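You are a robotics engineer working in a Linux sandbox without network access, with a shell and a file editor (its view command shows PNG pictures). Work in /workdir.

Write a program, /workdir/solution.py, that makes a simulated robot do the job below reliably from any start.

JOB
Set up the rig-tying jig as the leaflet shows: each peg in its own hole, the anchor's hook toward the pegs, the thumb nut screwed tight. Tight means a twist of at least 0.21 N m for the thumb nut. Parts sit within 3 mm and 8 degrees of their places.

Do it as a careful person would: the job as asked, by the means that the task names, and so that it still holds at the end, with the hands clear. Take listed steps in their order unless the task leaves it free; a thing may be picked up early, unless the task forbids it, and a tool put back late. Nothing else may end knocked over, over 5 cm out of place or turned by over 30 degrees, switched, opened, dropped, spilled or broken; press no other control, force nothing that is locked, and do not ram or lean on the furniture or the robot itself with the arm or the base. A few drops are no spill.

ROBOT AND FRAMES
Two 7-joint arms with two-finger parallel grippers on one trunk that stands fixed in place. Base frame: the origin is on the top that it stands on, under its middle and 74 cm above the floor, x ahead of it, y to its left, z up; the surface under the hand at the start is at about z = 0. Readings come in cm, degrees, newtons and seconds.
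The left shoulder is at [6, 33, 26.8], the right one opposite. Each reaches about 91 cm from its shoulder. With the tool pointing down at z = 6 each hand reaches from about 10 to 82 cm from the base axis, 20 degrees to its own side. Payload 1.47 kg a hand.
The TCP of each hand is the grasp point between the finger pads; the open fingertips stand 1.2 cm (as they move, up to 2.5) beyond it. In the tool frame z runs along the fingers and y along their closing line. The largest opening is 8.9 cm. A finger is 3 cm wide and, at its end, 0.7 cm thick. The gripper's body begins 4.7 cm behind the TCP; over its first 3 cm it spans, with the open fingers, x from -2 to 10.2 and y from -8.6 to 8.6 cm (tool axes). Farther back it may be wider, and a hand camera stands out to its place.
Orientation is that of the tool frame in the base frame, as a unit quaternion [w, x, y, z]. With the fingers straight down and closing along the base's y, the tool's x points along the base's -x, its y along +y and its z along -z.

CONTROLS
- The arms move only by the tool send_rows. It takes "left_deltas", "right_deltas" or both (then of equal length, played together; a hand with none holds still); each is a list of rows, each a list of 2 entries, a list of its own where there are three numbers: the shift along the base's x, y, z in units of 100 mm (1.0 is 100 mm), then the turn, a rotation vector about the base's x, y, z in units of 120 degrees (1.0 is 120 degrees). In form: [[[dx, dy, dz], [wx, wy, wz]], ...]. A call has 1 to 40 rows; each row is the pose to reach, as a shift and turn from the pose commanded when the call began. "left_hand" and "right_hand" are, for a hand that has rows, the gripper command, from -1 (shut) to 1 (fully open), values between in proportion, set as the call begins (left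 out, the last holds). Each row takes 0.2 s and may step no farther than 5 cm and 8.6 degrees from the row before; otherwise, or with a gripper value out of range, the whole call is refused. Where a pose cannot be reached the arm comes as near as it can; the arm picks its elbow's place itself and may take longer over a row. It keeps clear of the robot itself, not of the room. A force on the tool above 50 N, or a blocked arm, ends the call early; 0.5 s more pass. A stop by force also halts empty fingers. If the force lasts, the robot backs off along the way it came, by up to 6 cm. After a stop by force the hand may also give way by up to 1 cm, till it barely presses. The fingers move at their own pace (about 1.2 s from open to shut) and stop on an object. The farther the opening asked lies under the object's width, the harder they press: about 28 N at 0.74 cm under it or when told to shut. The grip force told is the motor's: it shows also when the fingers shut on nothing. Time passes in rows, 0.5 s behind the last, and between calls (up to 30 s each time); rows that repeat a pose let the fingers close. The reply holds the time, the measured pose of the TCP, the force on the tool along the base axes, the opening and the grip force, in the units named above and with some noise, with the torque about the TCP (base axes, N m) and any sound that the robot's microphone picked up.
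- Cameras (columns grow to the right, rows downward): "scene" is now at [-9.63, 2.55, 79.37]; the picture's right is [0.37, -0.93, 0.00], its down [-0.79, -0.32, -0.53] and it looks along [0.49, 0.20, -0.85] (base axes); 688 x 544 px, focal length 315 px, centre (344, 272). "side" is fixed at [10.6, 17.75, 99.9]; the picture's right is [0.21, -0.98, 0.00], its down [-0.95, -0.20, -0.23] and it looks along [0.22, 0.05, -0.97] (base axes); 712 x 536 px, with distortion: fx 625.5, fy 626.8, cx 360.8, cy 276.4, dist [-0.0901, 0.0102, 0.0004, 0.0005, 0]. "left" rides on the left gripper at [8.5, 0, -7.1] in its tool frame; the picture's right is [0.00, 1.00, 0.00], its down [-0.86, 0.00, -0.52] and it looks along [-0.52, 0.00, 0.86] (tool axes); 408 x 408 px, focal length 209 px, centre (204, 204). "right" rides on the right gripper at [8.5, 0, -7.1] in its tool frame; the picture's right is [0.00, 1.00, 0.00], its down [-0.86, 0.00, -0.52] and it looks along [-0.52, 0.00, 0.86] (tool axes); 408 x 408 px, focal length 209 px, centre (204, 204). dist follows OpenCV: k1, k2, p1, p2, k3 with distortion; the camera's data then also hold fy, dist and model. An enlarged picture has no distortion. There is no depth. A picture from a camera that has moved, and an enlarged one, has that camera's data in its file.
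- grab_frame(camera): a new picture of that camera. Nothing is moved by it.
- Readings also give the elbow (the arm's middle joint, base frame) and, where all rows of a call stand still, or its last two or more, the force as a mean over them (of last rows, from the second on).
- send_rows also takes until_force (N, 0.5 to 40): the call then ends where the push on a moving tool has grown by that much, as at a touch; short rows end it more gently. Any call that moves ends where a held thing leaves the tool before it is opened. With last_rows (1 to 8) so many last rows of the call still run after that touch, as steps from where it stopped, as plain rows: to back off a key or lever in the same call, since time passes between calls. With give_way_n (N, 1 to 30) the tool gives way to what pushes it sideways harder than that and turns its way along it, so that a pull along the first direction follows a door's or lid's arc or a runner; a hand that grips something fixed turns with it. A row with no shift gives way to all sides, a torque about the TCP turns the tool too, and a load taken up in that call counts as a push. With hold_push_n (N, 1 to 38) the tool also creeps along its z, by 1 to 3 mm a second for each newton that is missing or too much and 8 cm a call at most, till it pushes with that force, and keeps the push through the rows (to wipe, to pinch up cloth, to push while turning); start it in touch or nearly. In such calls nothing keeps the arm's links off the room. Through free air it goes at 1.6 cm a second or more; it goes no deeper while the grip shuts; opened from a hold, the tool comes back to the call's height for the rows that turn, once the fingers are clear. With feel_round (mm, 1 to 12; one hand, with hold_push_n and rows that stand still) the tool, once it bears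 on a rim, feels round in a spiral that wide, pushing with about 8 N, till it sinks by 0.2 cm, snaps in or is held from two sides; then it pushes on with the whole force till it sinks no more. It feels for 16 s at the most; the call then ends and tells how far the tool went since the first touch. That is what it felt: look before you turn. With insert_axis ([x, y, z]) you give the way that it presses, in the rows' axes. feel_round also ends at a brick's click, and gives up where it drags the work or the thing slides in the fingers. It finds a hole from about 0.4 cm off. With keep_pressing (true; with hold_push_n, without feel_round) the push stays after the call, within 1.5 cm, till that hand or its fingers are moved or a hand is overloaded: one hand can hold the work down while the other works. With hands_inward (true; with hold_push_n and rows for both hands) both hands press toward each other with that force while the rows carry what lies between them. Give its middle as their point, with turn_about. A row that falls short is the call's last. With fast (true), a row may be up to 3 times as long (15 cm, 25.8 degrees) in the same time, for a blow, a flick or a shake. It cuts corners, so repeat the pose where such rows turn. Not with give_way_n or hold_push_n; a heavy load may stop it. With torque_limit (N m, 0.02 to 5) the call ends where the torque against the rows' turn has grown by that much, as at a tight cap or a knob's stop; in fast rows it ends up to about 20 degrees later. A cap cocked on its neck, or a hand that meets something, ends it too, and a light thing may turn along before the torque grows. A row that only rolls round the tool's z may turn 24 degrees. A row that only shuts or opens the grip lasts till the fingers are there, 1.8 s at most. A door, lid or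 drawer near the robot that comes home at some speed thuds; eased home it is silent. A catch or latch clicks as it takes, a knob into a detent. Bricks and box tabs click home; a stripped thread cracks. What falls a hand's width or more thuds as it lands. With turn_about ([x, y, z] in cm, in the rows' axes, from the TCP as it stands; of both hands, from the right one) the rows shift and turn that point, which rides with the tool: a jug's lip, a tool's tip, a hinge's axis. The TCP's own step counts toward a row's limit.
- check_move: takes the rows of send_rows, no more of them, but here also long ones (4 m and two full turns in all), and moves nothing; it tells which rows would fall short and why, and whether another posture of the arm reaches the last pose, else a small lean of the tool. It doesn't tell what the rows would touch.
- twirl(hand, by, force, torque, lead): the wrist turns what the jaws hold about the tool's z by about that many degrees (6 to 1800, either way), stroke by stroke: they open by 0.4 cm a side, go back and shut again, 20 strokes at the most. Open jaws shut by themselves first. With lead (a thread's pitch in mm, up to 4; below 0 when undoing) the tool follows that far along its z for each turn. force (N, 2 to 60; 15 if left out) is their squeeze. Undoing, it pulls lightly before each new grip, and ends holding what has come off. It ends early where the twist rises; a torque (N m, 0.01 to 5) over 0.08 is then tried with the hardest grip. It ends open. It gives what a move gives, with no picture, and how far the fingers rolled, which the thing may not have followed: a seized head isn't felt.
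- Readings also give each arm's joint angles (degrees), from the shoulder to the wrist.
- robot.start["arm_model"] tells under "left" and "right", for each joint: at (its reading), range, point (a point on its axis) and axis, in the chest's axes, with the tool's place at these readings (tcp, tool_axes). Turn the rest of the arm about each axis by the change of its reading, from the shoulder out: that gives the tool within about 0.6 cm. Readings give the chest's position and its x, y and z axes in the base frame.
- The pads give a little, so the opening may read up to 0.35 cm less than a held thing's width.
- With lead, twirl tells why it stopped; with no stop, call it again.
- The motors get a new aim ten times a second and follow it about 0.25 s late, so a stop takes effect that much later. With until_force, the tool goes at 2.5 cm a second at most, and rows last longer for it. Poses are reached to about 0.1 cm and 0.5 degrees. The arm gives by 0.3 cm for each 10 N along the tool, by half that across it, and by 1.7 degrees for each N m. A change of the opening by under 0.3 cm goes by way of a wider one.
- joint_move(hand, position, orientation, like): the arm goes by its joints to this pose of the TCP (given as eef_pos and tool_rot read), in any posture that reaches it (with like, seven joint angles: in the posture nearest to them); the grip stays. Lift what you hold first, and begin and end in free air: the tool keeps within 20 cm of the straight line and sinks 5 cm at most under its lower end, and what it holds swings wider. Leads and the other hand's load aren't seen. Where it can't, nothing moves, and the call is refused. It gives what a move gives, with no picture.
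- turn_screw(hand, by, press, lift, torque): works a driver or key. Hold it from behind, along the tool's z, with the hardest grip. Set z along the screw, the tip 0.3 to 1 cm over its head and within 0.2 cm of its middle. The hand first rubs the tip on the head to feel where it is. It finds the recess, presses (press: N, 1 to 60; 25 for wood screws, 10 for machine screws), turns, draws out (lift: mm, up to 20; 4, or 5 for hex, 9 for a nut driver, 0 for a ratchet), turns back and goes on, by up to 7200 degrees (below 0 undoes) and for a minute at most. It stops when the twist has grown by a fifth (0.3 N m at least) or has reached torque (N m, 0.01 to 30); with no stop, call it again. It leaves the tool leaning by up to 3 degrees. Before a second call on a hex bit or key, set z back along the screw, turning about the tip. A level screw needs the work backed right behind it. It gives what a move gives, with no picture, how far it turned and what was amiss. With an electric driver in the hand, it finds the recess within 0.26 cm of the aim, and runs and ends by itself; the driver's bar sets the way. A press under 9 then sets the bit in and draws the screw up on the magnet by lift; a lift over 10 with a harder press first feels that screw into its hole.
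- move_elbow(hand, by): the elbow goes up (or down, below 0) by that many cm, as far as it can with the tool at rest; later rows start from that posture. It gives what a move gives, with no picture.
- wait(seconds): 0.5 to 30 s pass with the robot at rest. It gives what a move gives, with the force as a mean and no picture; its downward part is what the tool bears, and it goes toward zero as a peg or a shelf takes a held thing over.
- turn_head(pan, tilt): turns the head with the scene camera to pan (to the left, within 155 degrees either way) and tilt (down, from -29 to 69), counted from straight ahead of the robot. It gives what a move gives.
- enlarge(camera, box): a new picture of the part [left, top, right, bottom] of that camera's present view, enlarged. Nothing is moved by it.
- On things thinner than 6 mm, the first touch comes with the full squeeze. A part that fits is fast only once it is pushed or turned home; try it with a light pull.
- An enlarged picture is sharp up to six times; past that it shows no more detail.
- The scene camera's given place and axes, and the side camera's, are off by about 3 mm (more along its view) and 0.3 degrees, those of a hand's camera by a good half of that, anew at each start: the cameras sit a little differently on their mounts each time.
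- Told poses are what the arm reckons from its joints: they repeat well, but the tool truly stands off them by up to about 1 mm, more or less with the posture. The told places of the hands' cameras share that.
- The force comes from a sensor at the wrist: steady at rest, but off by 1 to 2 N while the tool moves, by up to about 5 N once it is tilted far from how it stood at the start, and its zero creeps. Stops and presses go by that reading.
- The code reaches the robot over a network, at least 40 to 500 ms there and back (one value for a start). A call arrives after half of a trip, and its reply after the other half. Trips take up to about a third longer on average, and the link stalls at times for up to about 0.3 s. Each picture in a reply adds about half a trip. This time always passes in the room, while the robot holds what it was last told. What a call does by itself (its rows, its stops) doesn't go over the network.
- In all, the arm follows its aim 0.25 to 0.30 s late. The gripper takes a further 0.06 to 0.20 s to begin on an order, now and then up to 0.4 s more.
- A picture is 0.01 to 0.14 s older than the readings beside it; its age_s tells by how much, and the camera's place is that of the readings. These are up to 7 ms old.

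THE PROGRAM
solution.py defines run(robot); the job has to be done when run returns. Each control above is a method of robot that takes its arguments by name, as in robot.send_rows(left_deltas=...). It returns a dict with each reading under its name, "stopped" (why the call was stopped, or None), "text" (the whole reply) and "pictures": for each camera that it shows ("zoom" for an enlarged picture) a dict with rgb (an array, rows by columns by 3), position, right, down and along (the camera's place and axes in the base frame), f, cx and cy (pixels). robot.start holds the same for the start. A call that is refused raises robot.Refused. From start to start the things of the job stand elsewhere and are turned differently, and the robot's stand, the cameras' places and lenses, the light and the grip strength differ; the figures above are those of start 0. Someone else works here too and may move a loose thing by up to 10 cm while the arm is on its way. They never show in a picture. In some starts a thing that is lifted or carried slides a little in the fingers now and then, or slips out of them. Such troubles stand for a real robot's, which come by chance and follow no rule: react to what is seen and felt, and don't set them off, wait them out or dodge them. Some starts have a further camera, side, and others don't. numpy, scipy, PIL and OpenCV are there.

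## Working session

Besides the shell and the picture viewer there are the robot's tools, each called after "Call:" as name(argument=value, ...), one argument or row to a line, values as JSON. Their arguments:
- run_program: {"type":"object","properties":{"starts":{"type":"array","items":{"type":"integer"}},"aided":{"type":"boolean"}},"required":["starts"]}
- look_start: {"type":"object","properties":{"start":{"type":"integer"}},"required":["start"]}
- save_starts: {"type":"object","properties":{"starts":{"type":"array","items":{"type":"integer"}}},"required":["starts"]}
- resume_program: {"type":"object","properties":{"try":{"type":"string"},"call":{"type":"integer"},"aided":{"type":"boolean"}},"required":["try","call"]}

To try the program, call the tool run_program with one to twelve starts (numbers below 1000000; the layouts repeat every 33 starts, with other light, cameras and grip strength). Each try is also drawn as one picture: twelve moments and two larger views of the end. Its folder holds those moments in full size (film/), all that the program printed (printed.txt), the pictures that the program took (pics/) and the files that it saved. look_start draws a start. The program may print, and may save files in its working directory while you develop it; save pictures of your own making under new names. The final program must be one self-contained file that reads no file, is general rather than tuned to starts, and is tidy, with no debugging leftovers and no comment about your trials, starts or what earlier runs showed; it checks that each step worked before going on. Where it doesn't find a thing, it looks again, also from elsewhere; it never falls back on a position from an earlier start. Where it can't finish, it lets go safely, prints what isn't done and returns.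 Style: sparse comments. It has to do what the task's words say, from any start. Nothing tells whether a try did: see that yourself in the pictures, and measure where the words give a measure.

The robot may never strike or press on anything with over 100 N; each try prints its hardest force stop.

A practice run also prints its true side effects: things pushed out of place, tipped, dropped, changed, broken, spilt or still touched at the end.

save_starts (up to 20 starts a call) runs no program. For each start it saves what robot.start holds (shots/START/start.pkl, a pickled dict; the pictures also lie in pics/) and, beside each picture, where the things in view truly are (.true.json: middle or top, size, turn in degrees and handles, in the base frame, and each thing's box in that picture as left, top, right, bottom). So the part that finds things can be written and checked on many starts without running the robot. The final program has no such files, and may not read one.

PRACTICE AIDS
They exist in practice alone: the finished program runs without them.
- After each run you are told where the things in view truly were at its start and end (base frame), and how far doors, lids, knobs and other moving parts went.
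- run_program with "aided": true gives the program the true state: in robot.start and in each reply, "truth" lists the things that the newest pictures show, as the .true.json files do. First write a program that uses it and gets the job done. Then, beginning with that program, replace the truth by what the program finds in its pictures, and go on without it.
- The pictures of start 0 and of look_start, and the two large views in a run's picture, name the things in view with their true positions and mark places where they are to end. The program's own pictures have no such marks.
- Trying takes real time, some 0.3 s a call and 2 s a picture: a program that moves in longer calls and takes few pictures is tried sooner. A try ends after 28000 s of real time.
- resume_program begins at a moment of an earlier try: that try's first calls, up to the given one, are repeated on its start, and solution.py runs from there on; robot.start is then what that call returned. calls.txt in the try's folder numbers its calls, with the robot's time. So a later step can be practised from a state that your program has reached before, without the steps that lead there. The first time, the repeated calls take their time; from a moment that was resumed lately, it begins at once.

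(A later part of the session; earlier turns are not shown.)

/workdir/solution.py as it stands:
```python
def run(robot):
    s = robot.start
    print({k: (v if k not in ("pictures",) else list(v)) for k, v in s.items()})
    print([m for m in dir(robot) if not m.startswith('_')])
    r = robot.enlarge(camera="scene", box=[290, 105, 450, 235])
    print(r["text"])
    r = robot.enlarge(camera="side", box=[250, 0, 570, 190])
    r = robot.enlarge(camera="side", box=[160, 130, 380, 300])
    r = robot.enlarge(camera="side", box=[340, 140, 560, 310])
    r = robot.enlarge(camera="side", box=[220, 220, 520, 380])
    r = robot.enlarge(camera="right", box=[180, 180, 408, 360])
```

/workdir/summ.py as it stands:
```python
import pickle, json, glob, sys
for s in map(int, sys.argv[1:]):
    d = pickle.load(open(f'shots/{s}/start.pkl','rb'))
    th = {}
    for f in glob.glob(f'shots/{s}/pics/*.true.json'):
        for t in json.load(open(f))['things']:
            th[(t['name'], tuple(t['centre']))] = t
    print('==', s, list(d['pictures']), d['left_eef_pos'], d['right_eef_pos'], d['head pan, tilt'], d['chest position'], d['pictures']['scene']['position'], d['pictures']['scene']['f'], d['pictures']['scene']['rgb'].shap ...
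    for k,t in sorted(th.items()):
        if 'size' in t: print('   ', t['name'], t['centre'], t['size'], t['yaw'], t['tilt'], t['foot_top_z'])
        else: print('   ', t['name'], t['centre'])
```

View /workdir/v/a.png

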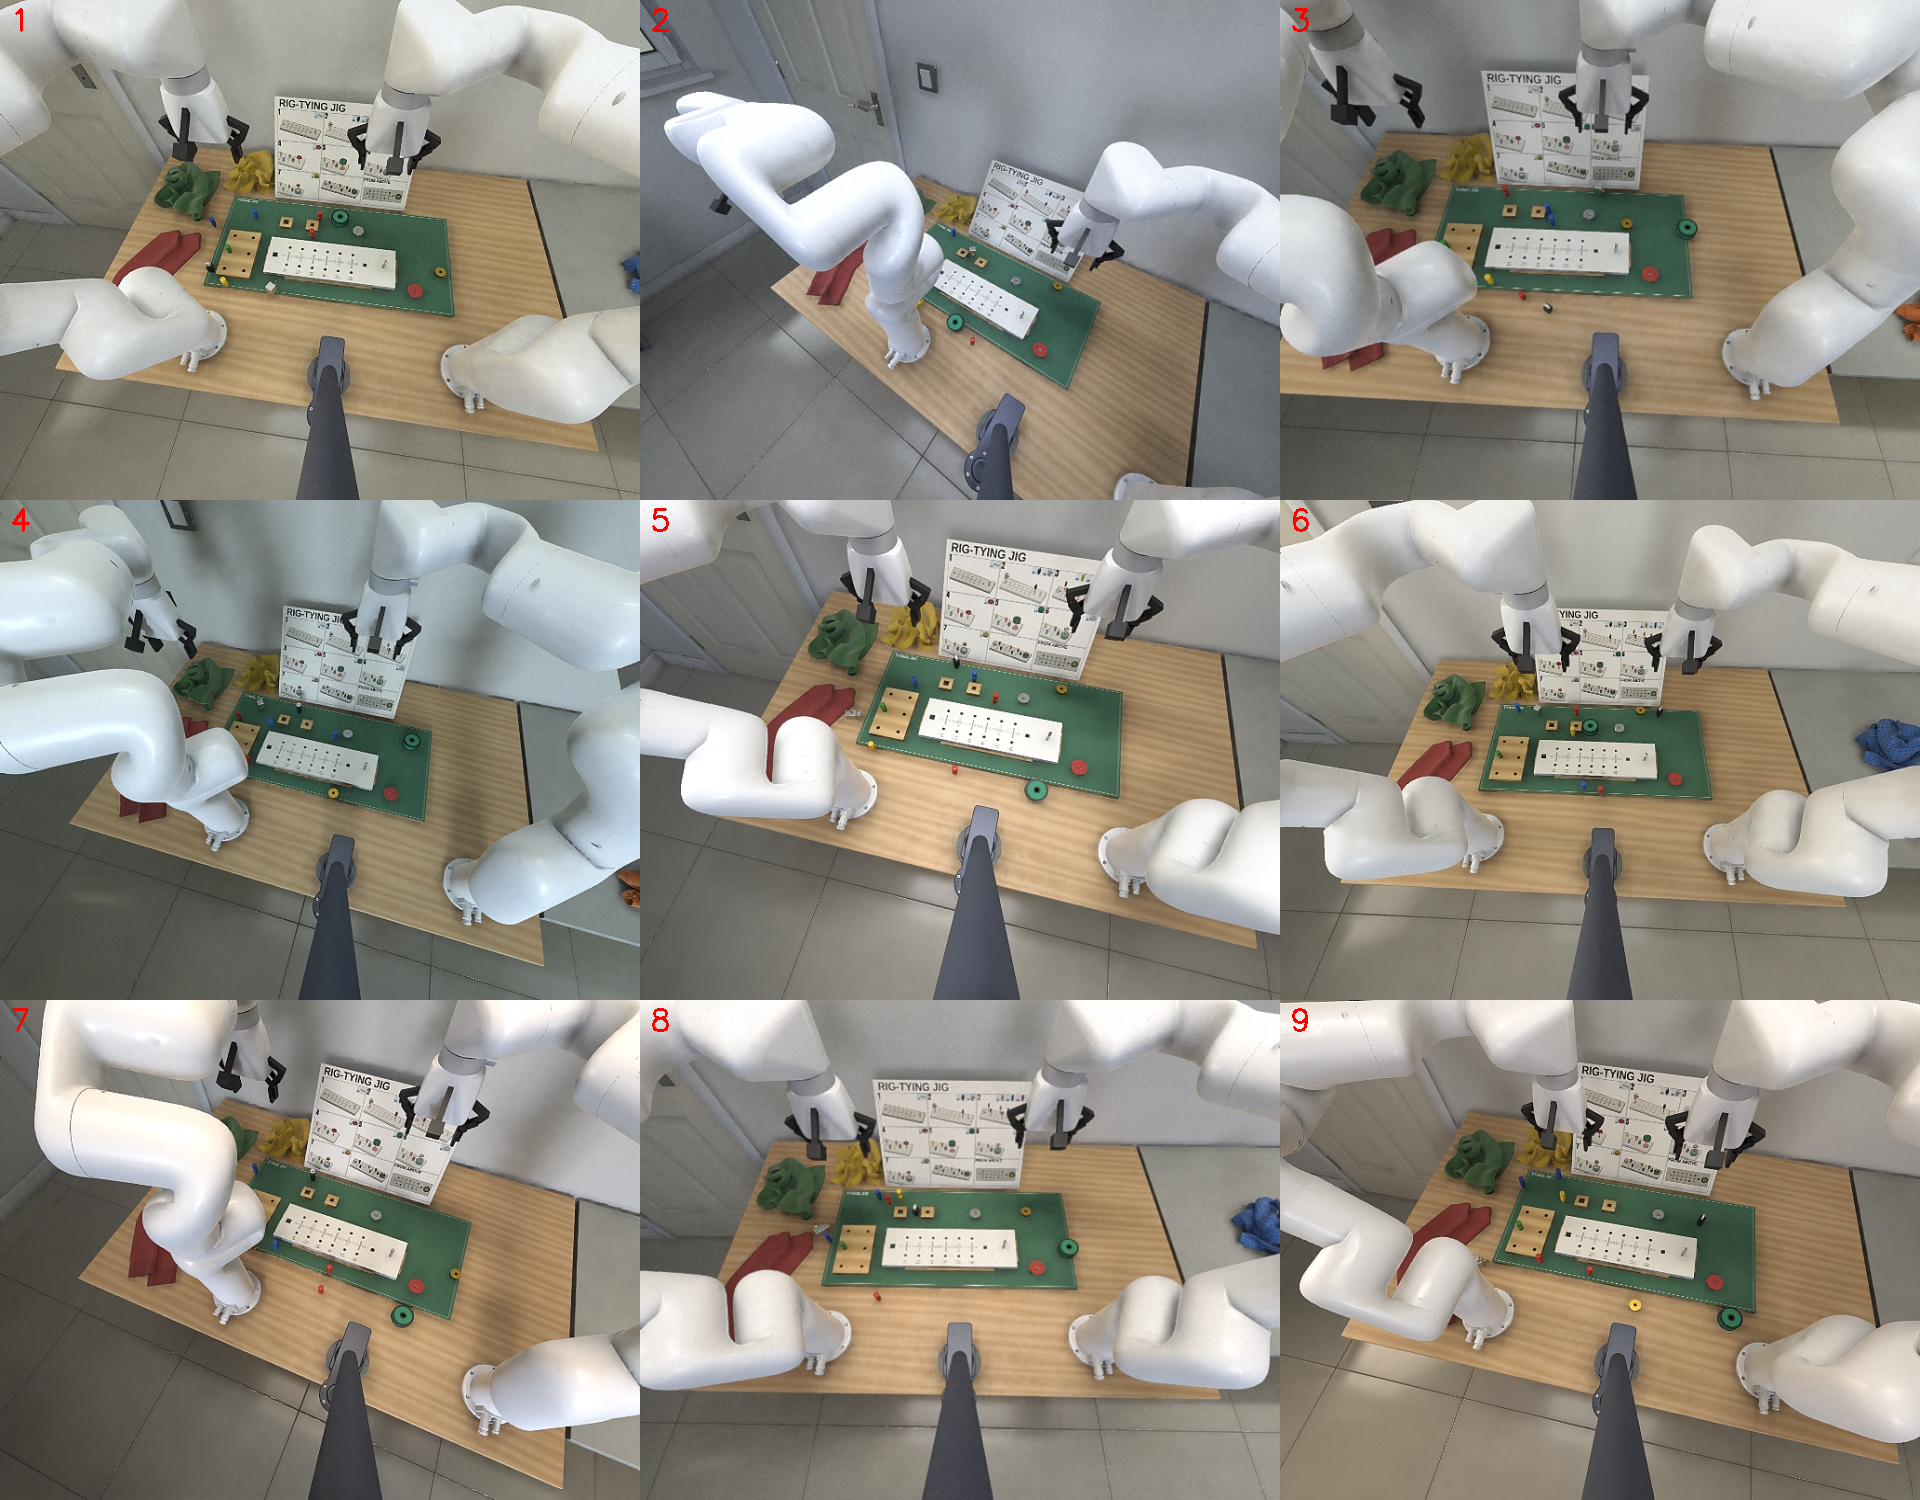

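```bash
cd /workdir; python3 summ.py 12 13 14 15 16 17 18 19 | grep -v -e cloth -e towel -e sock
```

```text
== 12 ['scene', 'right', 'left', 'side'] [39.04, 24.86, 36.39] [45.33, -9.43, 25.87] [6.7, 61.8] [0.01, 0.03, 26.79] [-9.59  0.76 78.95] 314.6 (544, 688, 3) (408, 408, 3) 209.1
    blue peg [40.3, 26.5, 3.5] [1.4, 1.4, 4.5] -71.0 0 [1.2, 5.7]
    blue peg [44.8, 4.8, 3.5] [1.4, 1.4, 4.5] -67.0 0 [1.2, 5.7]
    brake disc [42.2, -4.0, 2.2] [3.2, 3.0, 0.2] -90.0 0 [2.1, 2.4]
    felt pad [24.7, -20.5, 2.3] [4.0, 3.8, 0.3] -90.0 0 [2.1, 2.4]
    green peg [29.7, 32.0, 3.6] [1.4, 1.4, 4.5] -90.0 0 [1.3, 5.8]
    hook anchor [22.0, 40.4, 1.0] [3.3, 2.0, 4.3] 176.0 90 [0.0, 2.0]
    jig base [30.2, 3.0, 4.2] [36.0, 11.6, 6.0] -90.0 0 [1.2, 7.2]
    jig kit board [35.2, 3.0, 1.3] [68.0, 32.0, 2.6] -90.0 0 [0.0, 2.6]
    jig leaflet [62.7, 3.0, 13.3] [42.0, 19.3, 26.5] -90.0 0 [0.0, 26.5]
    leader spool [42.6, -24.2, 2.3] [5.4, 5.3, 2.2] 135.0 0 [1.2, 3.4]
    line guide [20.1, 25.7, 3.8] [1.6, 1.6, 5.1] 128.0 0 [1.2, 6.3]
    red peg [17.0, -4.4, 2.3] [1.4, 1.4, 4.5] -113.0 0 [0.0, 4.5]
    red peg [43.3, 28.1, 3.5] [1.4, 1.4, 4.5] 98.0 0 [1.2, 5.7]
    thumb nut [47.8, 19.7, 2.0] [3.0, 3.0, 1.5] -121.0 0 [1.2, 2.7]
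    yellow peg [39.5, 6.4, 3.5] [1.4, 1.4, 4.5] 162.0 0 [1.2, 5.7]
== 13 ['scene', 'right', 'left', 'side'] [33.14, 20.85, 36.1] [52.72, -8.54, 36.09] [8.1, 59.1] [0.0, -0.0, 26.82] [-9.3   0.96 79.26] 263.1 (544, 688, 3) (408, 408, 3) 209.1
    blue peg [16.7, 29.6, 0.7] [1.4, 1.4, 4.5] -52.0 90 [-0.3, 1.7]
    blue peg [43.5, 25.1, 3.5] [1.4, 1.4, 4.5] 136.0 0 [1.2, 5.7]
    brake disc [42.2, -4.0, 2.2] [3.2, 3.0, 0.2] -90.0 0 [2.1, 2.4]
    felt pad [24.7, -20.5, 2.3] [4.0, 3.8, 0.3] -90.0 0 [2.1, 2.4]
    green peg [29.7, 32.0, 3.6] [1.4, 1.4, 4.5] -90.0 0 [1.3, 5.8]
    hook anchor [20.0, 23.5, 3.4] [3.3, 2.0, 4.3] 23.0 0 [1.2, 5.5]
    jig base [30.2, 3.0, 4.2] [36.0, 11.6, 6.0] -90.0 0 [1.2, 7.2]
    jig kit board [35.2, 3.0, 1.3] [68.0, 32.0, 2.6] -90.0 0 [0.0, 2.6]
    jig leaflet [62.5, 2.4, 13.3] [42.0, 19.3, 26.5] -90.0 0 [0.0, 26.5]
    leader spool [38.6, -24.5, 2.3] [5.4, 5.3, 2.2] 17.0 0 [1.2, 3.4]
    line guide [20.2, 8.9, 3.8] [1.6, 1.6, 5.1] -87.0 0 [1.2, 6.3]
    red peg [38.9, 31.4, 3.5] [1.4, 1.4, 4.5] -13.0 0 [1.2, 5.7]
    red peg [47.6, 9.4, 3.5] [1.4, 1.4, 4.5] -18.0 0 [1.2, 5.7]
    thumb nut [17.6, -11.1, 1.4] [3.0, 3.0, 1.5] 97.0 90 [-0.7, 3.5]
    yellow peg [47.0, 20.6, 3.5] [1.4, 1.4, 4.5] -153.0 0 [1.2, 5.7]
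== 14 ['scene', 'right', 'left', 'side'] [6.81, 73.03, 34.41] [38.67, 6.24, 29.83] [29.5, 61.5] [-0.01, -0.02, 26.81] [-10.36   3.18  78.98] 263.7 (544, 688, 3) (408, 408, 3) 209.1
    blue peg [19.8, 36.7, 3.5] [1.4, 1.4, 4.5] -121.0 0 [1.2, 5.7]
    blue peg [46.8, 49.0, 3.5] [1.4, 1.4, 4.5] -118.0 0 [1.2, 5.7]
    brake disc [42.2, 16.0, 2.2] [3.2, 3.0, 0.2] -90.0 0 [2.1, 2.4]
    felt pad [24.7, -0.5, 2.3] [4.0, 3.8, 0.3] -90.0 0 [2.1, 2.4]
    hook anchor [48.7, 44.9, 3.4] [3.3, 2.0, 4.3] 2.0 0 [1.2, 5.5]
    jig base [30.2, 23.0, 4.2] [36.0, 11.6, 6.0] -90.0 0 [1.2, 7.2]
    jig kit board [35.2, 23.0, 1.3] [68.0, 32.0, 2.6] -90.0 0 [0.0, 2.6]
    jig leaflet [62.7, 23.0, 13.3] [42.0, 19.3, 26.5] -90.0 0 [0.0, 26.5]
    leader spool [17.1, -0.9, 1.8] [5.4, 5.3, 2.2] 26.0 15 [-0.2, 3.8]
    line guide [27.6, 56.9, 3.8] [1.6, 1.6, 5.1] -145.0 0 [1.2, 6.3]
    red peg [15.0, 43.5, 2.3] [1.4, 1.4, 4.5] 125.0 0 [0.0, 4.5]
    red peg [16.8, 55.8, 2.3] [1.4, 1.4, 4.5] -95.0 0 [0.0, 4.5]
    thumb nut [46.8, -0.7, 2.0] [3.0, 3.0, 1.5] 90.0 0 [1.2, 2.7]
    yellow peg [17.7, 30.1, 2.3] [1.4, 1.4, 4.5] 91.0 0 [0.0, 4.5]
== 15 ['scene', 'right', 'left', 'side'] [29.67, 65.28, 26.98] [45.6, -7.78, 25.77] [15.3, 61.4] [0.0, -0.01, 26.8] [-9.74  1.71 78.99] 263.3 (544, 688, 3) (408, 408, 3) 209.1
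    blue peg [20.8, 26.7, 3.5] [1.4, 1.4, 4.5] -99.0 0 [1.2, 5.7]
    blue peg [23.6, 27.8, 1.9] [1.4, 1.4, 4.5] 130.0 90 [1.2, 2.6]
    brake disc [42.2, 1.0, 2.2] [3.2, 3.0, 0.2] -90.0 0 [2.1, 2.4]
    felt pad [24.7, -15.5, 2.3] [4.0, 3.8, 0.3] -90.0 0 [2.1, 2.4]
    hook anchor [19.8, 40.6, 3.4] [3.3, 2.0, 4.3] -31.0 0 [1.2, 5.5]
    jig base [30.2, 8.0, 4.2] [36.0, 11.6, 6.0] -90.0 0 [1.2, 7.2]
    jig kit board [35.2, 8.0, 1.3] [68.0, 32.0, 2.6] -90.0 0 [0.0, 2.6]
    jig leaflet [62.9, 6.1, 13.3] [42.0, 19.3, 26.5] -90.0 0 [0.0, 26.5]
    leader spool [28.0, -26.6, 2.1] [5.4, 5.3, 2.2] -15.0 25 [-0.2, 4.5]
    line guide [44.1, -8.1, 3.8] [1.6, 1.6, 5.1] -22.0 0 [1.2, 6.3]
    red peg [15.9, 26.3, 2.3] [1.4, 1.4, 4.5] 63.0 0 [0.0, 4.5]
    red peg [46.8, 16.3, 3.5] [1.4, 1.4, 4.5] -78.0 0 [1.2, 5.7]
    thumb nut [49.6, 5.1, 2.0] [3.0, 3.0, 1.5] 149.0 0 [1.2, 2.7]
    yellow peg [15.3, 21.9, 2.3] [1.4, 1.4, 4.5] -23.0 0 [0.0, 4.5]
== 16 ['scene', 'right', 'left', 'side'] [44.24, 43.55, 33.89] [38.96, -4.07, 30.0] [15.6, 65.7] [0.0, 0.02, 26.8] [-10.24   1.6   78.52] 272.6 (544, 688, 3) (408, 408, 3) 209.1
    blue peg [10.2, 22.0, 0.7] [1.4, 1.4, 4.5] 67.0 90 [-0.3, 1.7]
    blue peg [42.9, 20.0, 3.5] [1.4, 1.4, 4.5] 83.0 0 [1.2, 5.7]
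    brake disc [37.2, -4.0, 2.2] [3.2, 3.0, 0.2] -90.0 0 [2.1, 2.4]
    felt pad [19.7, -20.5, 2.3] [4.0, 3.8, 0.3] -90.0 0 [2.1, 2.4]
    hook anchor [15.7, 16.9, 3.4] [3.3, 2.0, 4.3] -121.0 0 [1.2, 5.5]
    jig base [25.2, 3.0, 4.2] [36.0, 11.6, 6.0] -90.0 0 [1.2, 7.2]
    jig kit board [30.2, 3.0, 1.3] [68.0, 32.0, 2.6] -90.0 0 [0.0, 2.6]
    jig leaflet [58.4, 1.6, 13.3] [42.0, 19.3, 26.5] -91.0 0 [0.0, 26.5]
    leader spool [42.5, -20.9, 2.3] [5.4, 5.3, 2.2] -92.0 0 [1.2, 3.4]
    line guide [24.2, 38.1, 2.6] [1.6, 1.6, 5.1] -121.0 0 [0.0, 5.1]
    red peg [13.3, 11.8, 2.3] [1.4, 1.4, 4.5] -124.0 0 [0.0, 4.5]
    red peg [14.7, 21.6, 3.5] [1.4, 1.4, 4.5] -88.0 0 [1.2, 5.7]
    thumb nut [12.2, -17.6, 0.8] [3.0, 3.0, 1.5] 40.0 0 [0.0, 1.5]
    yellow peg [39.4, 34.7, 3.5] [1.4, 1.4, 4.5] 5.0 0 [1.2, 5.7]
== 17 ['scene', 'right', 'left', 'side'] [48.23, 45.47, 31.9] [45.96, -5.57, 36.26] [6.5, 62.5] [0.0, -0.02, 26.79] [-9.66  0.72 78.87] 355.7 (544, 688, 3) (408, 408, 3) 209.1
    blue peg [16.0, 4.0, 2.3] [1.4, 1.4, 4.5] 166.0 0 [0.0, 4.5]
    blue peg [24.1, 23.0, 1.9] [1.4, 1.4, 4.5] -66.0 90 [1.2, 2.6]
    brake disc [42.2, -4.0, 2.2] [3.2, 3.0, 0.2] -90.0 0 [2.1, 2.4]
    felt pad [24.7, -20.5, 2.3] [4.0, 3.8, 0.3] -90.0 0 [2.1, 2.4]
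    green peg [29.7, 32.0, 3.6] [1.4, 1.4, 4.5] -90.0 0 [1.3, 5.8]
    hook anchor [16.8, 12.0, 2.2] [3.3, 2.0, 4.3] -2.0 0 [0.0, 4.3]
    jig base [30.2, 3.0, 4.2] [36.0, 11.6, 6.0] -90.0 0 [1.2, 7.2]
    jig leaflet [62.7, 3.0, 13.3] [42.0, 19.3, 26.5] -90.0 0 [0.0, 26.5]
    leader spool [36.9, -28.2, 2.3] [5.4, 5.3, 2.2] 39.0 0 [1.2, 3.4]
    line guide [39.9, 26.1, 3.8] [1.6, 1.6, 5.1] 165.0 0 [1.2, 6.3]
    red peg [17.4, 31.8, 2.3] [1.4, 1.4, 4.5] 162.0 0 [0.0, 4.5]
    red peg [19.5, 38.0, 2.3] [1.4, 1.4, 4.5] 101.0 0 [0.0, 4.5]
    thumb nut [17.8, -8.4, 1.0] [3.0, 3.0, 1.5] 163.0 21 [-0.4, 2.3]
    yellow peg [45.8, 7.9, 3.5] [1.4, 1.4, 4.5] -100.0 0 [1.2, 5.7]
== 18 ['scene', 'right', 'left', 'side'] [34.57, 18.36, 34.13] [37.83, -10.38, 35.58] [6.7, 58.9] [0.0, -0.0, 26.81] [-9.26  0.79 79.28] 306.5 (544, 688, 3) (408, 408, 3) 209.1
    blue peg [42.6, 39.3, 0.7] [1.4, 1.4, 4.5] -180.0 90 [-0.2, 1.6]
    blue peg [47.3, 2.9, 3.5] [1.4, 1.4, 4.5] 89.0 0 [1.2, 5.7]
    brake disc [42.2, -4.0, 2.2] [3.2, 3.0, 0.2] -90.0 0 [2.1, 2.4]
    felt pad [24.7, -20.5, 2.3] [4.0, 3.8, 0.3] -90.0 0 [2.1, 2.4]
    green peg [29.7, 32.0, 3.6] [1.4, 1.4, 4.5] -90.0 0 [1.3, 5.8]
    hook anchor [19.8, 21.7, 3.4] [3.3, 2.0, 4.3] 162.0 0 [1.2, 5.5]
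    jig base [30.2, 3.0, 4.2] [36.0, 11.6, 6.0] -90.0 0 [1.2, 7.2]
    jig kit board [35.2, 3.0, 1.3] [68.0, 32.0, 2.6] -90.0 0 [0.0, 2.6]
    jig leaflet [62.7, 3.0, 13.3] [42.0, 19.3, 26.5] -90.0 0 [0.0, 26.5]
    leader spool [37.8, -22.5, 2.3] [5.4, 5.3, 2.2] -70.0 0 [1.2, 3.4]
    line guide [22.2, 10.6, 3.8] [1.6, 1.6, 5.1] 73.0 0 [1.2, 6.3]
    red peg [41.3, 5.8, 3.5] [1.4, 1.4, 4.5] 179.0 0 [1.2, 5.7]
    red peg [50.6, 20.2, 3.5] [1.4, 1.4, 4.5] 125.0 0 [1.2, 5.7]
    thumb nut [30.4, -30.5, 2.0] [3.0, 3.0, 1.5] 39.0 0 [1.2, 2.7]
    yellow peg [19.4, 33.8, 3.5] [1.4, 1.4, 4.5] 142.0 0 [1.2, 5.7]
== 19 ['scene', 'right', 'left', 'side'] [40.83, 21.85, 31.61] [45.08, -10.48, 28.48] [6.6, 61.9] [-0.0, -0.0, 26.8] [-9.59  0.74 78.95] 264.2 (544, 688, 3) (408, 408, 3) 209.1
    blue peg [40.9, 40.0, 2.3] [1.4, 1.4, 4.5] 80.0 0 [0.0, 4.5]
    blue peg [41.2, 31.0, 3.5] [1.4, 1.4, 4.5] 77.0 0 [1.2, 5.7]
    brake disc [42.2, -4.0, 2.2] [3.2, 3.0, 0.2] -90.0 0 [2.1, 2.4]
    felt pad [24.7, -20.5, 2.3] [4.0, 3.8, 0.3] -90.0 0 [2.1, 2.4]
    green peg [29.7, 32.0, 3.6] [1.4, 1.4, 4.5] -90.0 0 [1.3, 5.8]
    hook anchor [32.8, 38.6, 1.5] [3.3, 2.0, 4.3] 13.0 106 [0.0, 3.1]
    jig base [30.2, 3.0, 4.2] [36.0, 11.6, 6.0] -90.0 0 [1.2, 7.2]
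    jig kit board [35.2, 3.0, 1.3] [68.0, 32.0, 2.6] -90.0 0 [0.0, 2.6]
    jig leaflet [63.4, 2.0, 13.3] [42.0, 19.3, 26.5] -89.0 0 [0.0, 26.5]
    leader spool [15.6, -8.3, 1.1] [5.4, 5.3, 2.2] 63.0 0 [0.0, 2.2]
    line guide [17.5, 25.9, 2.6] [1.6, 1.6, 5.1] -34.0 0 [0.0, 5.1]
    red peg [16.3, 14.9, 2.3] [1.4, 1.4, 4.5] 6.0 0 [0.0, 4.5]
    red peg [48.5, -2.0, 3.5] [1.4, 1.4, 4.5] -138.0 0 [1.2, 5.7]
    thumb nut [33.4, -27.3, 2.0] [3.0, 3.0, 1.5] -167.0 0 [1.2, 2.7]
    yellow peg [50.6, 19.6, 3.5] [1.4, 1.4, 4.5] 104.0 0 [1.2, 5.7]
```

View /workdir/v/b.png

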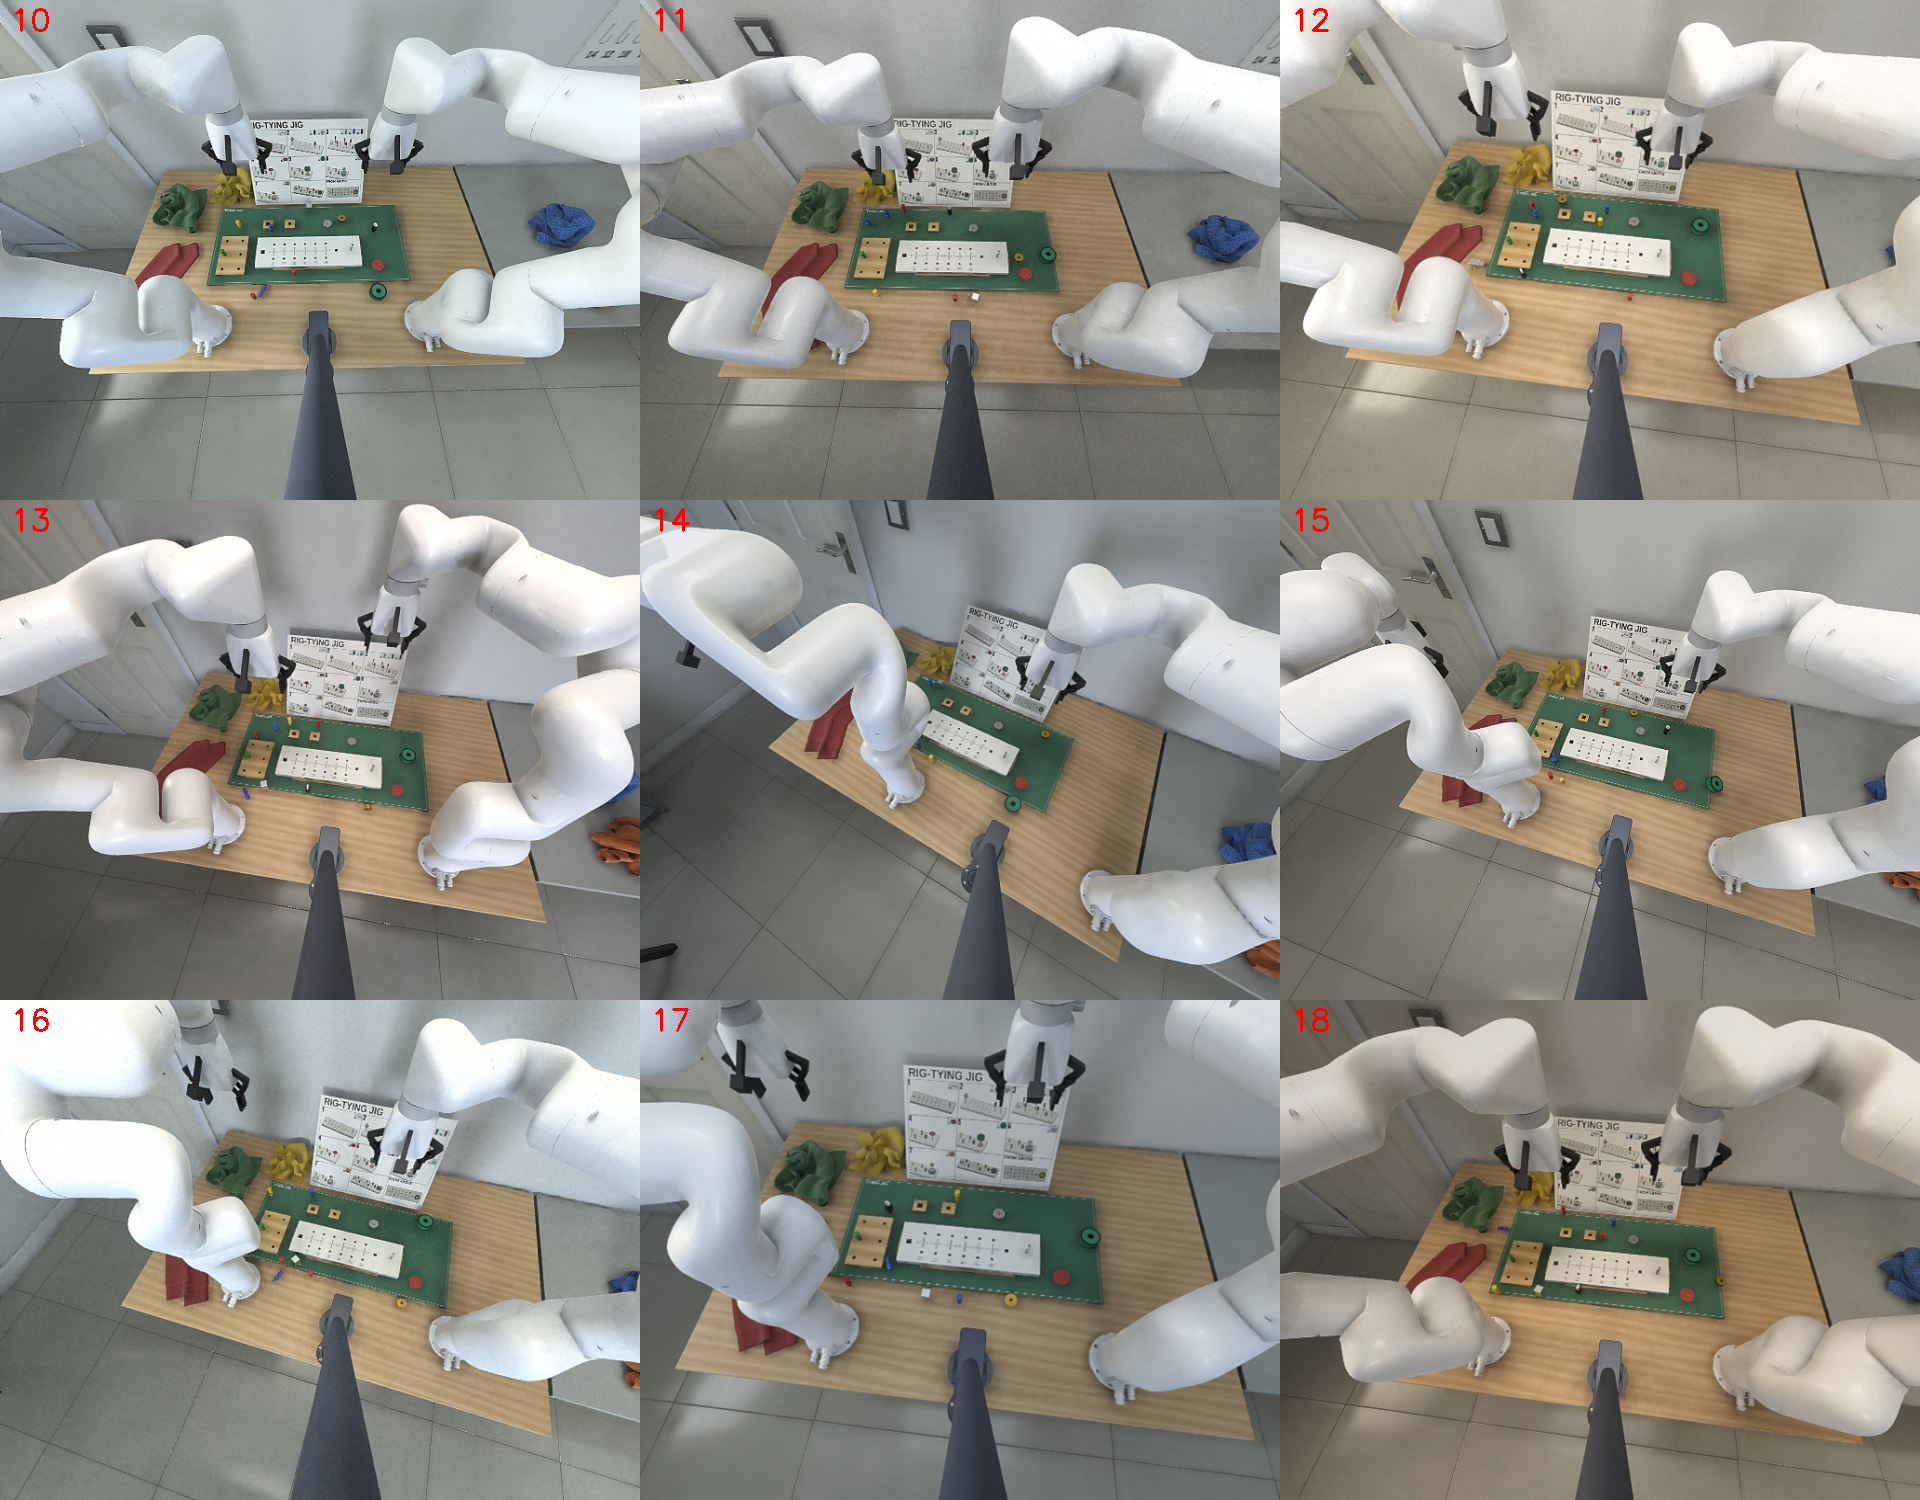

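```bash
cd /workdir; cat > probe_lib.py <<'E'
import time, pickle
import numpy as np
from scipy.spatial.transform import Rotation as Rot
def q2R(q): return Rot.from_quat([q[1],q[2],q[3],q[0]]).as_matrix()
def R2q(R):
    x,y,z,w=Rot.from_matrix(R).as_quat(); return [float(w),float(x),float(y),float(z)]
def rz(a): return Rot.from_euler('z',a,degrees=True).as_matrix()
def ry(a): return Rot.from_euler('y',a,degrees=True).as_matrix()
def rx(a): return Rot.from_euler('x',a,degrees=True).as_matrix()
DOWN=np.diag([-1.,1,-1])
class B:
    def __init__(s,robot):
        s.r=robot; s.last=robot.start
        s.cmd={h:s.pose(h) for h in('left','right')}
    def pose(s,h): return np.array(s.last[h+'_eef_pos']),q2R(s.last[h+'_tool_rot'])
    def call(s,name,**k):
        t=time.time(); r=getattr(s.r,name)(**k)
        if 'left_eef_pos' in r: s.last=r
        print(name,{a:b for a,b in k.items() if 'deltas' not in a},'%.1fs'%(time.time()-t),r.get('stopped'),list(r.get('pictures',{})))
        return r
    def move(s,h,p,R=None,grip=None,step=4.0,**k):
        p0,R0=s.cmd[h]; R=R0 if R is None else R; p=np.array(p,float)
        w=Rot.from_matrix(R@R0.T).as_rotvec(degrees=True)
        n=int(max(1,np.ceil(np.linalg.norm(p-p0)/step),np.ceil(np.linalg.norm(w)/8)))
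        rows=[[list(map(float,(p-p0)*i/n/10)),list(map(float,w*i/n/120))] for i in range(1,n+1)]
        k[h+'_deltas']=rows
        if grip is not None: k[h+'_hand']=grip
        r=s.call('send_rows',**k); s.cmd[h]=(p,R)
        if r.get('stopped'): s.cmd[h]=s.pose(h)
        print('   ',np.round(s.pose(h)[0]-p,2), r[h+'_joint angles'])
        return r
    def look_pose(s,target,dist,yaw,tilt=0):
        R=rz(yaw)@ry(tilt)@DOWN
        al=R@np.array([-.5165,0,.8563]); c=np.array(target)-al*dist
        return c-R@np.array([8.5,0,-7.1]),R
E
cat probe_lib.py > solution.py; cat >> solution.py <<'E'
def run(robot):
    b=B(robot)
    r=b.move('right',[35,-12,25]); print(r['text']); print(r.keys())
    r=b.move('left',[35,30,25]);
    r=b.call('grab_frame',camera='scene'); print(r['text'])
    r=b.call('enlarge',camera='scene',box=[280,100,430,230]);print(r['text']); print(r.keys())
    r=b.call('check_move',left_deltas=[[[-2,0,-2],[0,0,0]]]); print(r)
    r=b.call('check_move',right_deltas=[[[-2,5.5,-2],[0,0,0]]]); print(r)
    for g in (1,0.5,0,-0.5,-0.8,-1):
        r=b.move('right',[35,-12,25],grip=g); print(r['right_grip_width'],r['right_finger_force'])
        r=b.call('grab_frame',camera='right')
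    r=b.move('right',[35,-12,25],grip=1)
    T={t['name']:t['centre'] for t in robot.start['truth']}
    for name,h,yaw in (('thumb nut','right',0),('felt pad','right',0),('leader spool','right',0),('brake disc','right',0),('hook anchor','left',0)):
        p,R=b.look_pose(T[name],22,yaw,-15)
        b.move(h,p,R)
        b.call('enlarge',camera=h,box=[170,170,238,238])
E
```

```text
(no output)
```

Call:
run_program(
  starts=[8],
  aided=true,
)

```text
start 8: the program ran to its end; ended at 21 s after 29 calls; force stops 0; side effects: none; picture: runs/003_start8/film.png
truly, at the start (base frame, cm): red peg middle [15.6, 21.1, 2.3], turned 58.0 degrees; blue peg middle [32.3, 36.7, 3.5], turned -36.0 degrees; yellow peg middle [47.4, 18.5, 3.5], turned -38.0 degrees; blue peg middle [47.4, 24.8, 3.5], turned -145.0 degrees; red peg middle [45.7, 21.7, 3.5], turned -32.0 degrees; hook anchor middle [37.0, 40.7, 1.0], turned 40.0 degrees; line guide middle [41.8, 13.3, 3.8], turned -105.0 degrees; felt pad middle [24.7, -20.5, 2.3], turned -90.0 degrees; leader spool middle [30.7, -29.6, 2.3], turned -40.0 degrees; brake disc middle [42.2, -4.0, 2.2], turned -90.0 degrees; thumb nut middle [42.9, -18.9, 2.0], turned 60.0 degrees; green peg middle [29.7, 32.0, 3.6], turned -90.0 degrees; jig leaflet middle [62.7, 3.1, 13.3], turned -90.0 degrees; jig kit board middle [35.2, 3.0, 1.3], turned -90.0 degrees; jig base middle [30.2, 3.0, 4.2], turned -90.0 degrees; yellow reel cloth middle [62.4, 33.5, 1.4], its own corners [[54.8, 42.9, 0.1], [53.9, 26.5, 0.1], [68.3, 25.3, 0.1], [69.6, 43.9, 0.1]], 37% lying open
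truly, at the end (base frame, cm): red peg middle [15.6, 21.1, 2.3], turned 58.0 degrees; blue peg middle [32.3, 36.7, 3.5], turned -36.0 degrees; yellow peg middle [47.4, 18.5, 3.5], turned -38.0 degrees; blue peg middle [47.4, 24.8, 3.5], turned -145.0 degrees; red peg middle [45.7, 21.7, 3.5], turned -32.0 degrees; hook anchor middle [37.0, 40.7, 1.0], turned 40.0 degrees; line guide middle [41.8, 13.3, 3.8], turned -105.0 degrees; felt pad middle [24.7, -20.5, 2.3], turned -90.0 degrees; leader spool middle [30.7, -29.6, 2.3], turned -40.0 degrees; brake disc middle [42.2, -4.0, 2.2], turned -90.0 degrees; thumb nut middle [42.9, -18.9, 2.0], turned 60.0 degrees; jig base middle [30.2, 3.0, 4.2], turned -90.0 degrees; green peg middle [29.7, 32.0, 3.6], turned -90.0 degrees; jig kit board middle [35.2, 3.0, 1.3], turned -90.0 degrees; red boot sock middle [17.7, 48.1, 0.3], its own corners (two of the hem, then the upper outer ends) [[35.8, 43.8, 0.6], [18.3, 56.5, 0.1], [-1.8, 46.6, 0.2], [2.0, 40.0, 0.6]], the middle of its top edge [20.5, 47.0, 0.2], 100% lying open; red boot sock middle [17.7, 54.4, 0.5], its own corners (two of the hem, then the upper outer ends) [[35.7, 50.1, 0.8], [18.3, 62.8, 0.3], [-1.6, 52.8, 0.3], [2.0, 46.5, 1.2]], the middle of its top edge [20.5, 53.3, 0.6], 100% lying open
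: [0.0, 2.6]}, {'name': 'jig leaflet', 'centre': [62.7, 3.1, 13.3], 'size': [42.0, 19.3, 26.5], 'yaw': -90.0, 'tilt': 0, 'foot_top_z': [0.0, 26.5]}, {'name': 'red boot sock', 'centre': [17.7, 48.1, 0.3], 'corners': [[-1.8, 46.6, 0.2], [2.0, 40.0, 0.6], [35.4, 43.3, 0.6], [34.4, 49.1, 0.4]], 'top_z': 1.0, 'own_corners': [[35.8, 43.8, 0.6], [18.3, 56.5, 0.1], [-1.8, 46.6, 0.2], [2.0, 40.0, 0.6]], 'lies_open': 1.0, 'neck': [20.5, 47.0, 0.2]}], 'pictures': {}}
send_rows {'right_hand': 1} 0.8s None []
    [-0.01 -0.01 -0.02] [67.2, -25.7, -27.2, 135.2, -12.3, 68.4, -133.2]
8.9 0.1
grab_frame {'camera': 'right'} 1.0s None ['right']
send_rows {'right_hand': 0.5} 1.2s None []
    [-0.01 -0.02 -0.03] [67.2, -25.7, -27.2, 135.2, -12.3, 68.4, -133.2]
6.69 0.0
grab_frame {'camera': 'right'} 0.9s None ['right']
send_rows {'right_hand': 0} 1.1s None []
    [-0.01 -0.01 -0.03] [67.2, -25.7, -27.2, 135.2, -12.3, 68.4, -133.2]
4.48 0.1
grab_frame {'camera': 'right'} 0.8s None ['right']
send_rows {'right_hand': -0.5} 1.2s None []
    [-0.01 -0.01 -0.03] [67.2, -25.7, -27.2, 135.2, -12.3, 68.4, -133.2]
2.21 0.1
grab_frame {'camera': 'right'} 1.3s None ['right']
send_rows {'right_hand': -0.8} 1.1s None []
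    [-0.01 -0.02 -0.03] [67.2, -25.7, -27.2, 135.2, -12.3, 68.4, -133.2]
0.8 0.0
grab_frame {'camera': 'right'} 0.8s None ['right']
send_rows {'right_hand': -1} 1.0s None []
    [-0.01 -0.01 -0.03] [67.2, -25.7, -27.2, 135.2, -12.3, 68.4, -133.2]
0.0 23.1
grab_frame {'camera': 'right'} 0.9s None ['right']
send_rows {'right_hand': 1} 1.6s None []
    [-0.01 -0.01 -0.03] [67.2, -25.6, -27.2, 135.2, -12.3, 68.3, -133.2]
send_rows {} 1.3s None []
    [-0.06  0.04  0.01] [53.0, -26.6, -29.4, 161.6, -36.0, 33.1, -126.2]
enlarge {'camera': 'right', 'box': [170, 170, 238, 238]} 1.4s None ['zoom']
send_rows {} 1.6s None []
    [ 0.02  0.03 -0.02] [96.1, -96.9, -38.7, 181.4, -53.9, 96.9, -84.8]
enlarge {'camera': 'right', 'box': [170, 170, 238, 238]} 0.7s None ['zoom']
send_rows {} 1.1s None []
    [-3.28  5.18  0.17] [91.7, -115.7, -45.5, 181.0, -61.3, 114.9, -94.2]
enlarge {'camera': 'right', 'box': [170, 170, 238, 238]} 0.7s None ['zoom']
send_rows {} 2.1s None []
    [-3.29  5.2   0.15] [153.0, -70.1, -78.3, 133.3, -81.4, 89.5, -71.7]
enlarge {'camera': 'right', 'box': [170, 170, 238, 238]} 1.4s None ['zoom']
send_rows {} 1.7s None []
    [ 0.   -0.09  0.03] [27.3, -73.7, -61.3, 172.9, -65.1, 63.4, -157.4]
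enlarge {'camera': 'left', 'box': [170, 170, 238, 238]} 0.8s None ['zoom']
```

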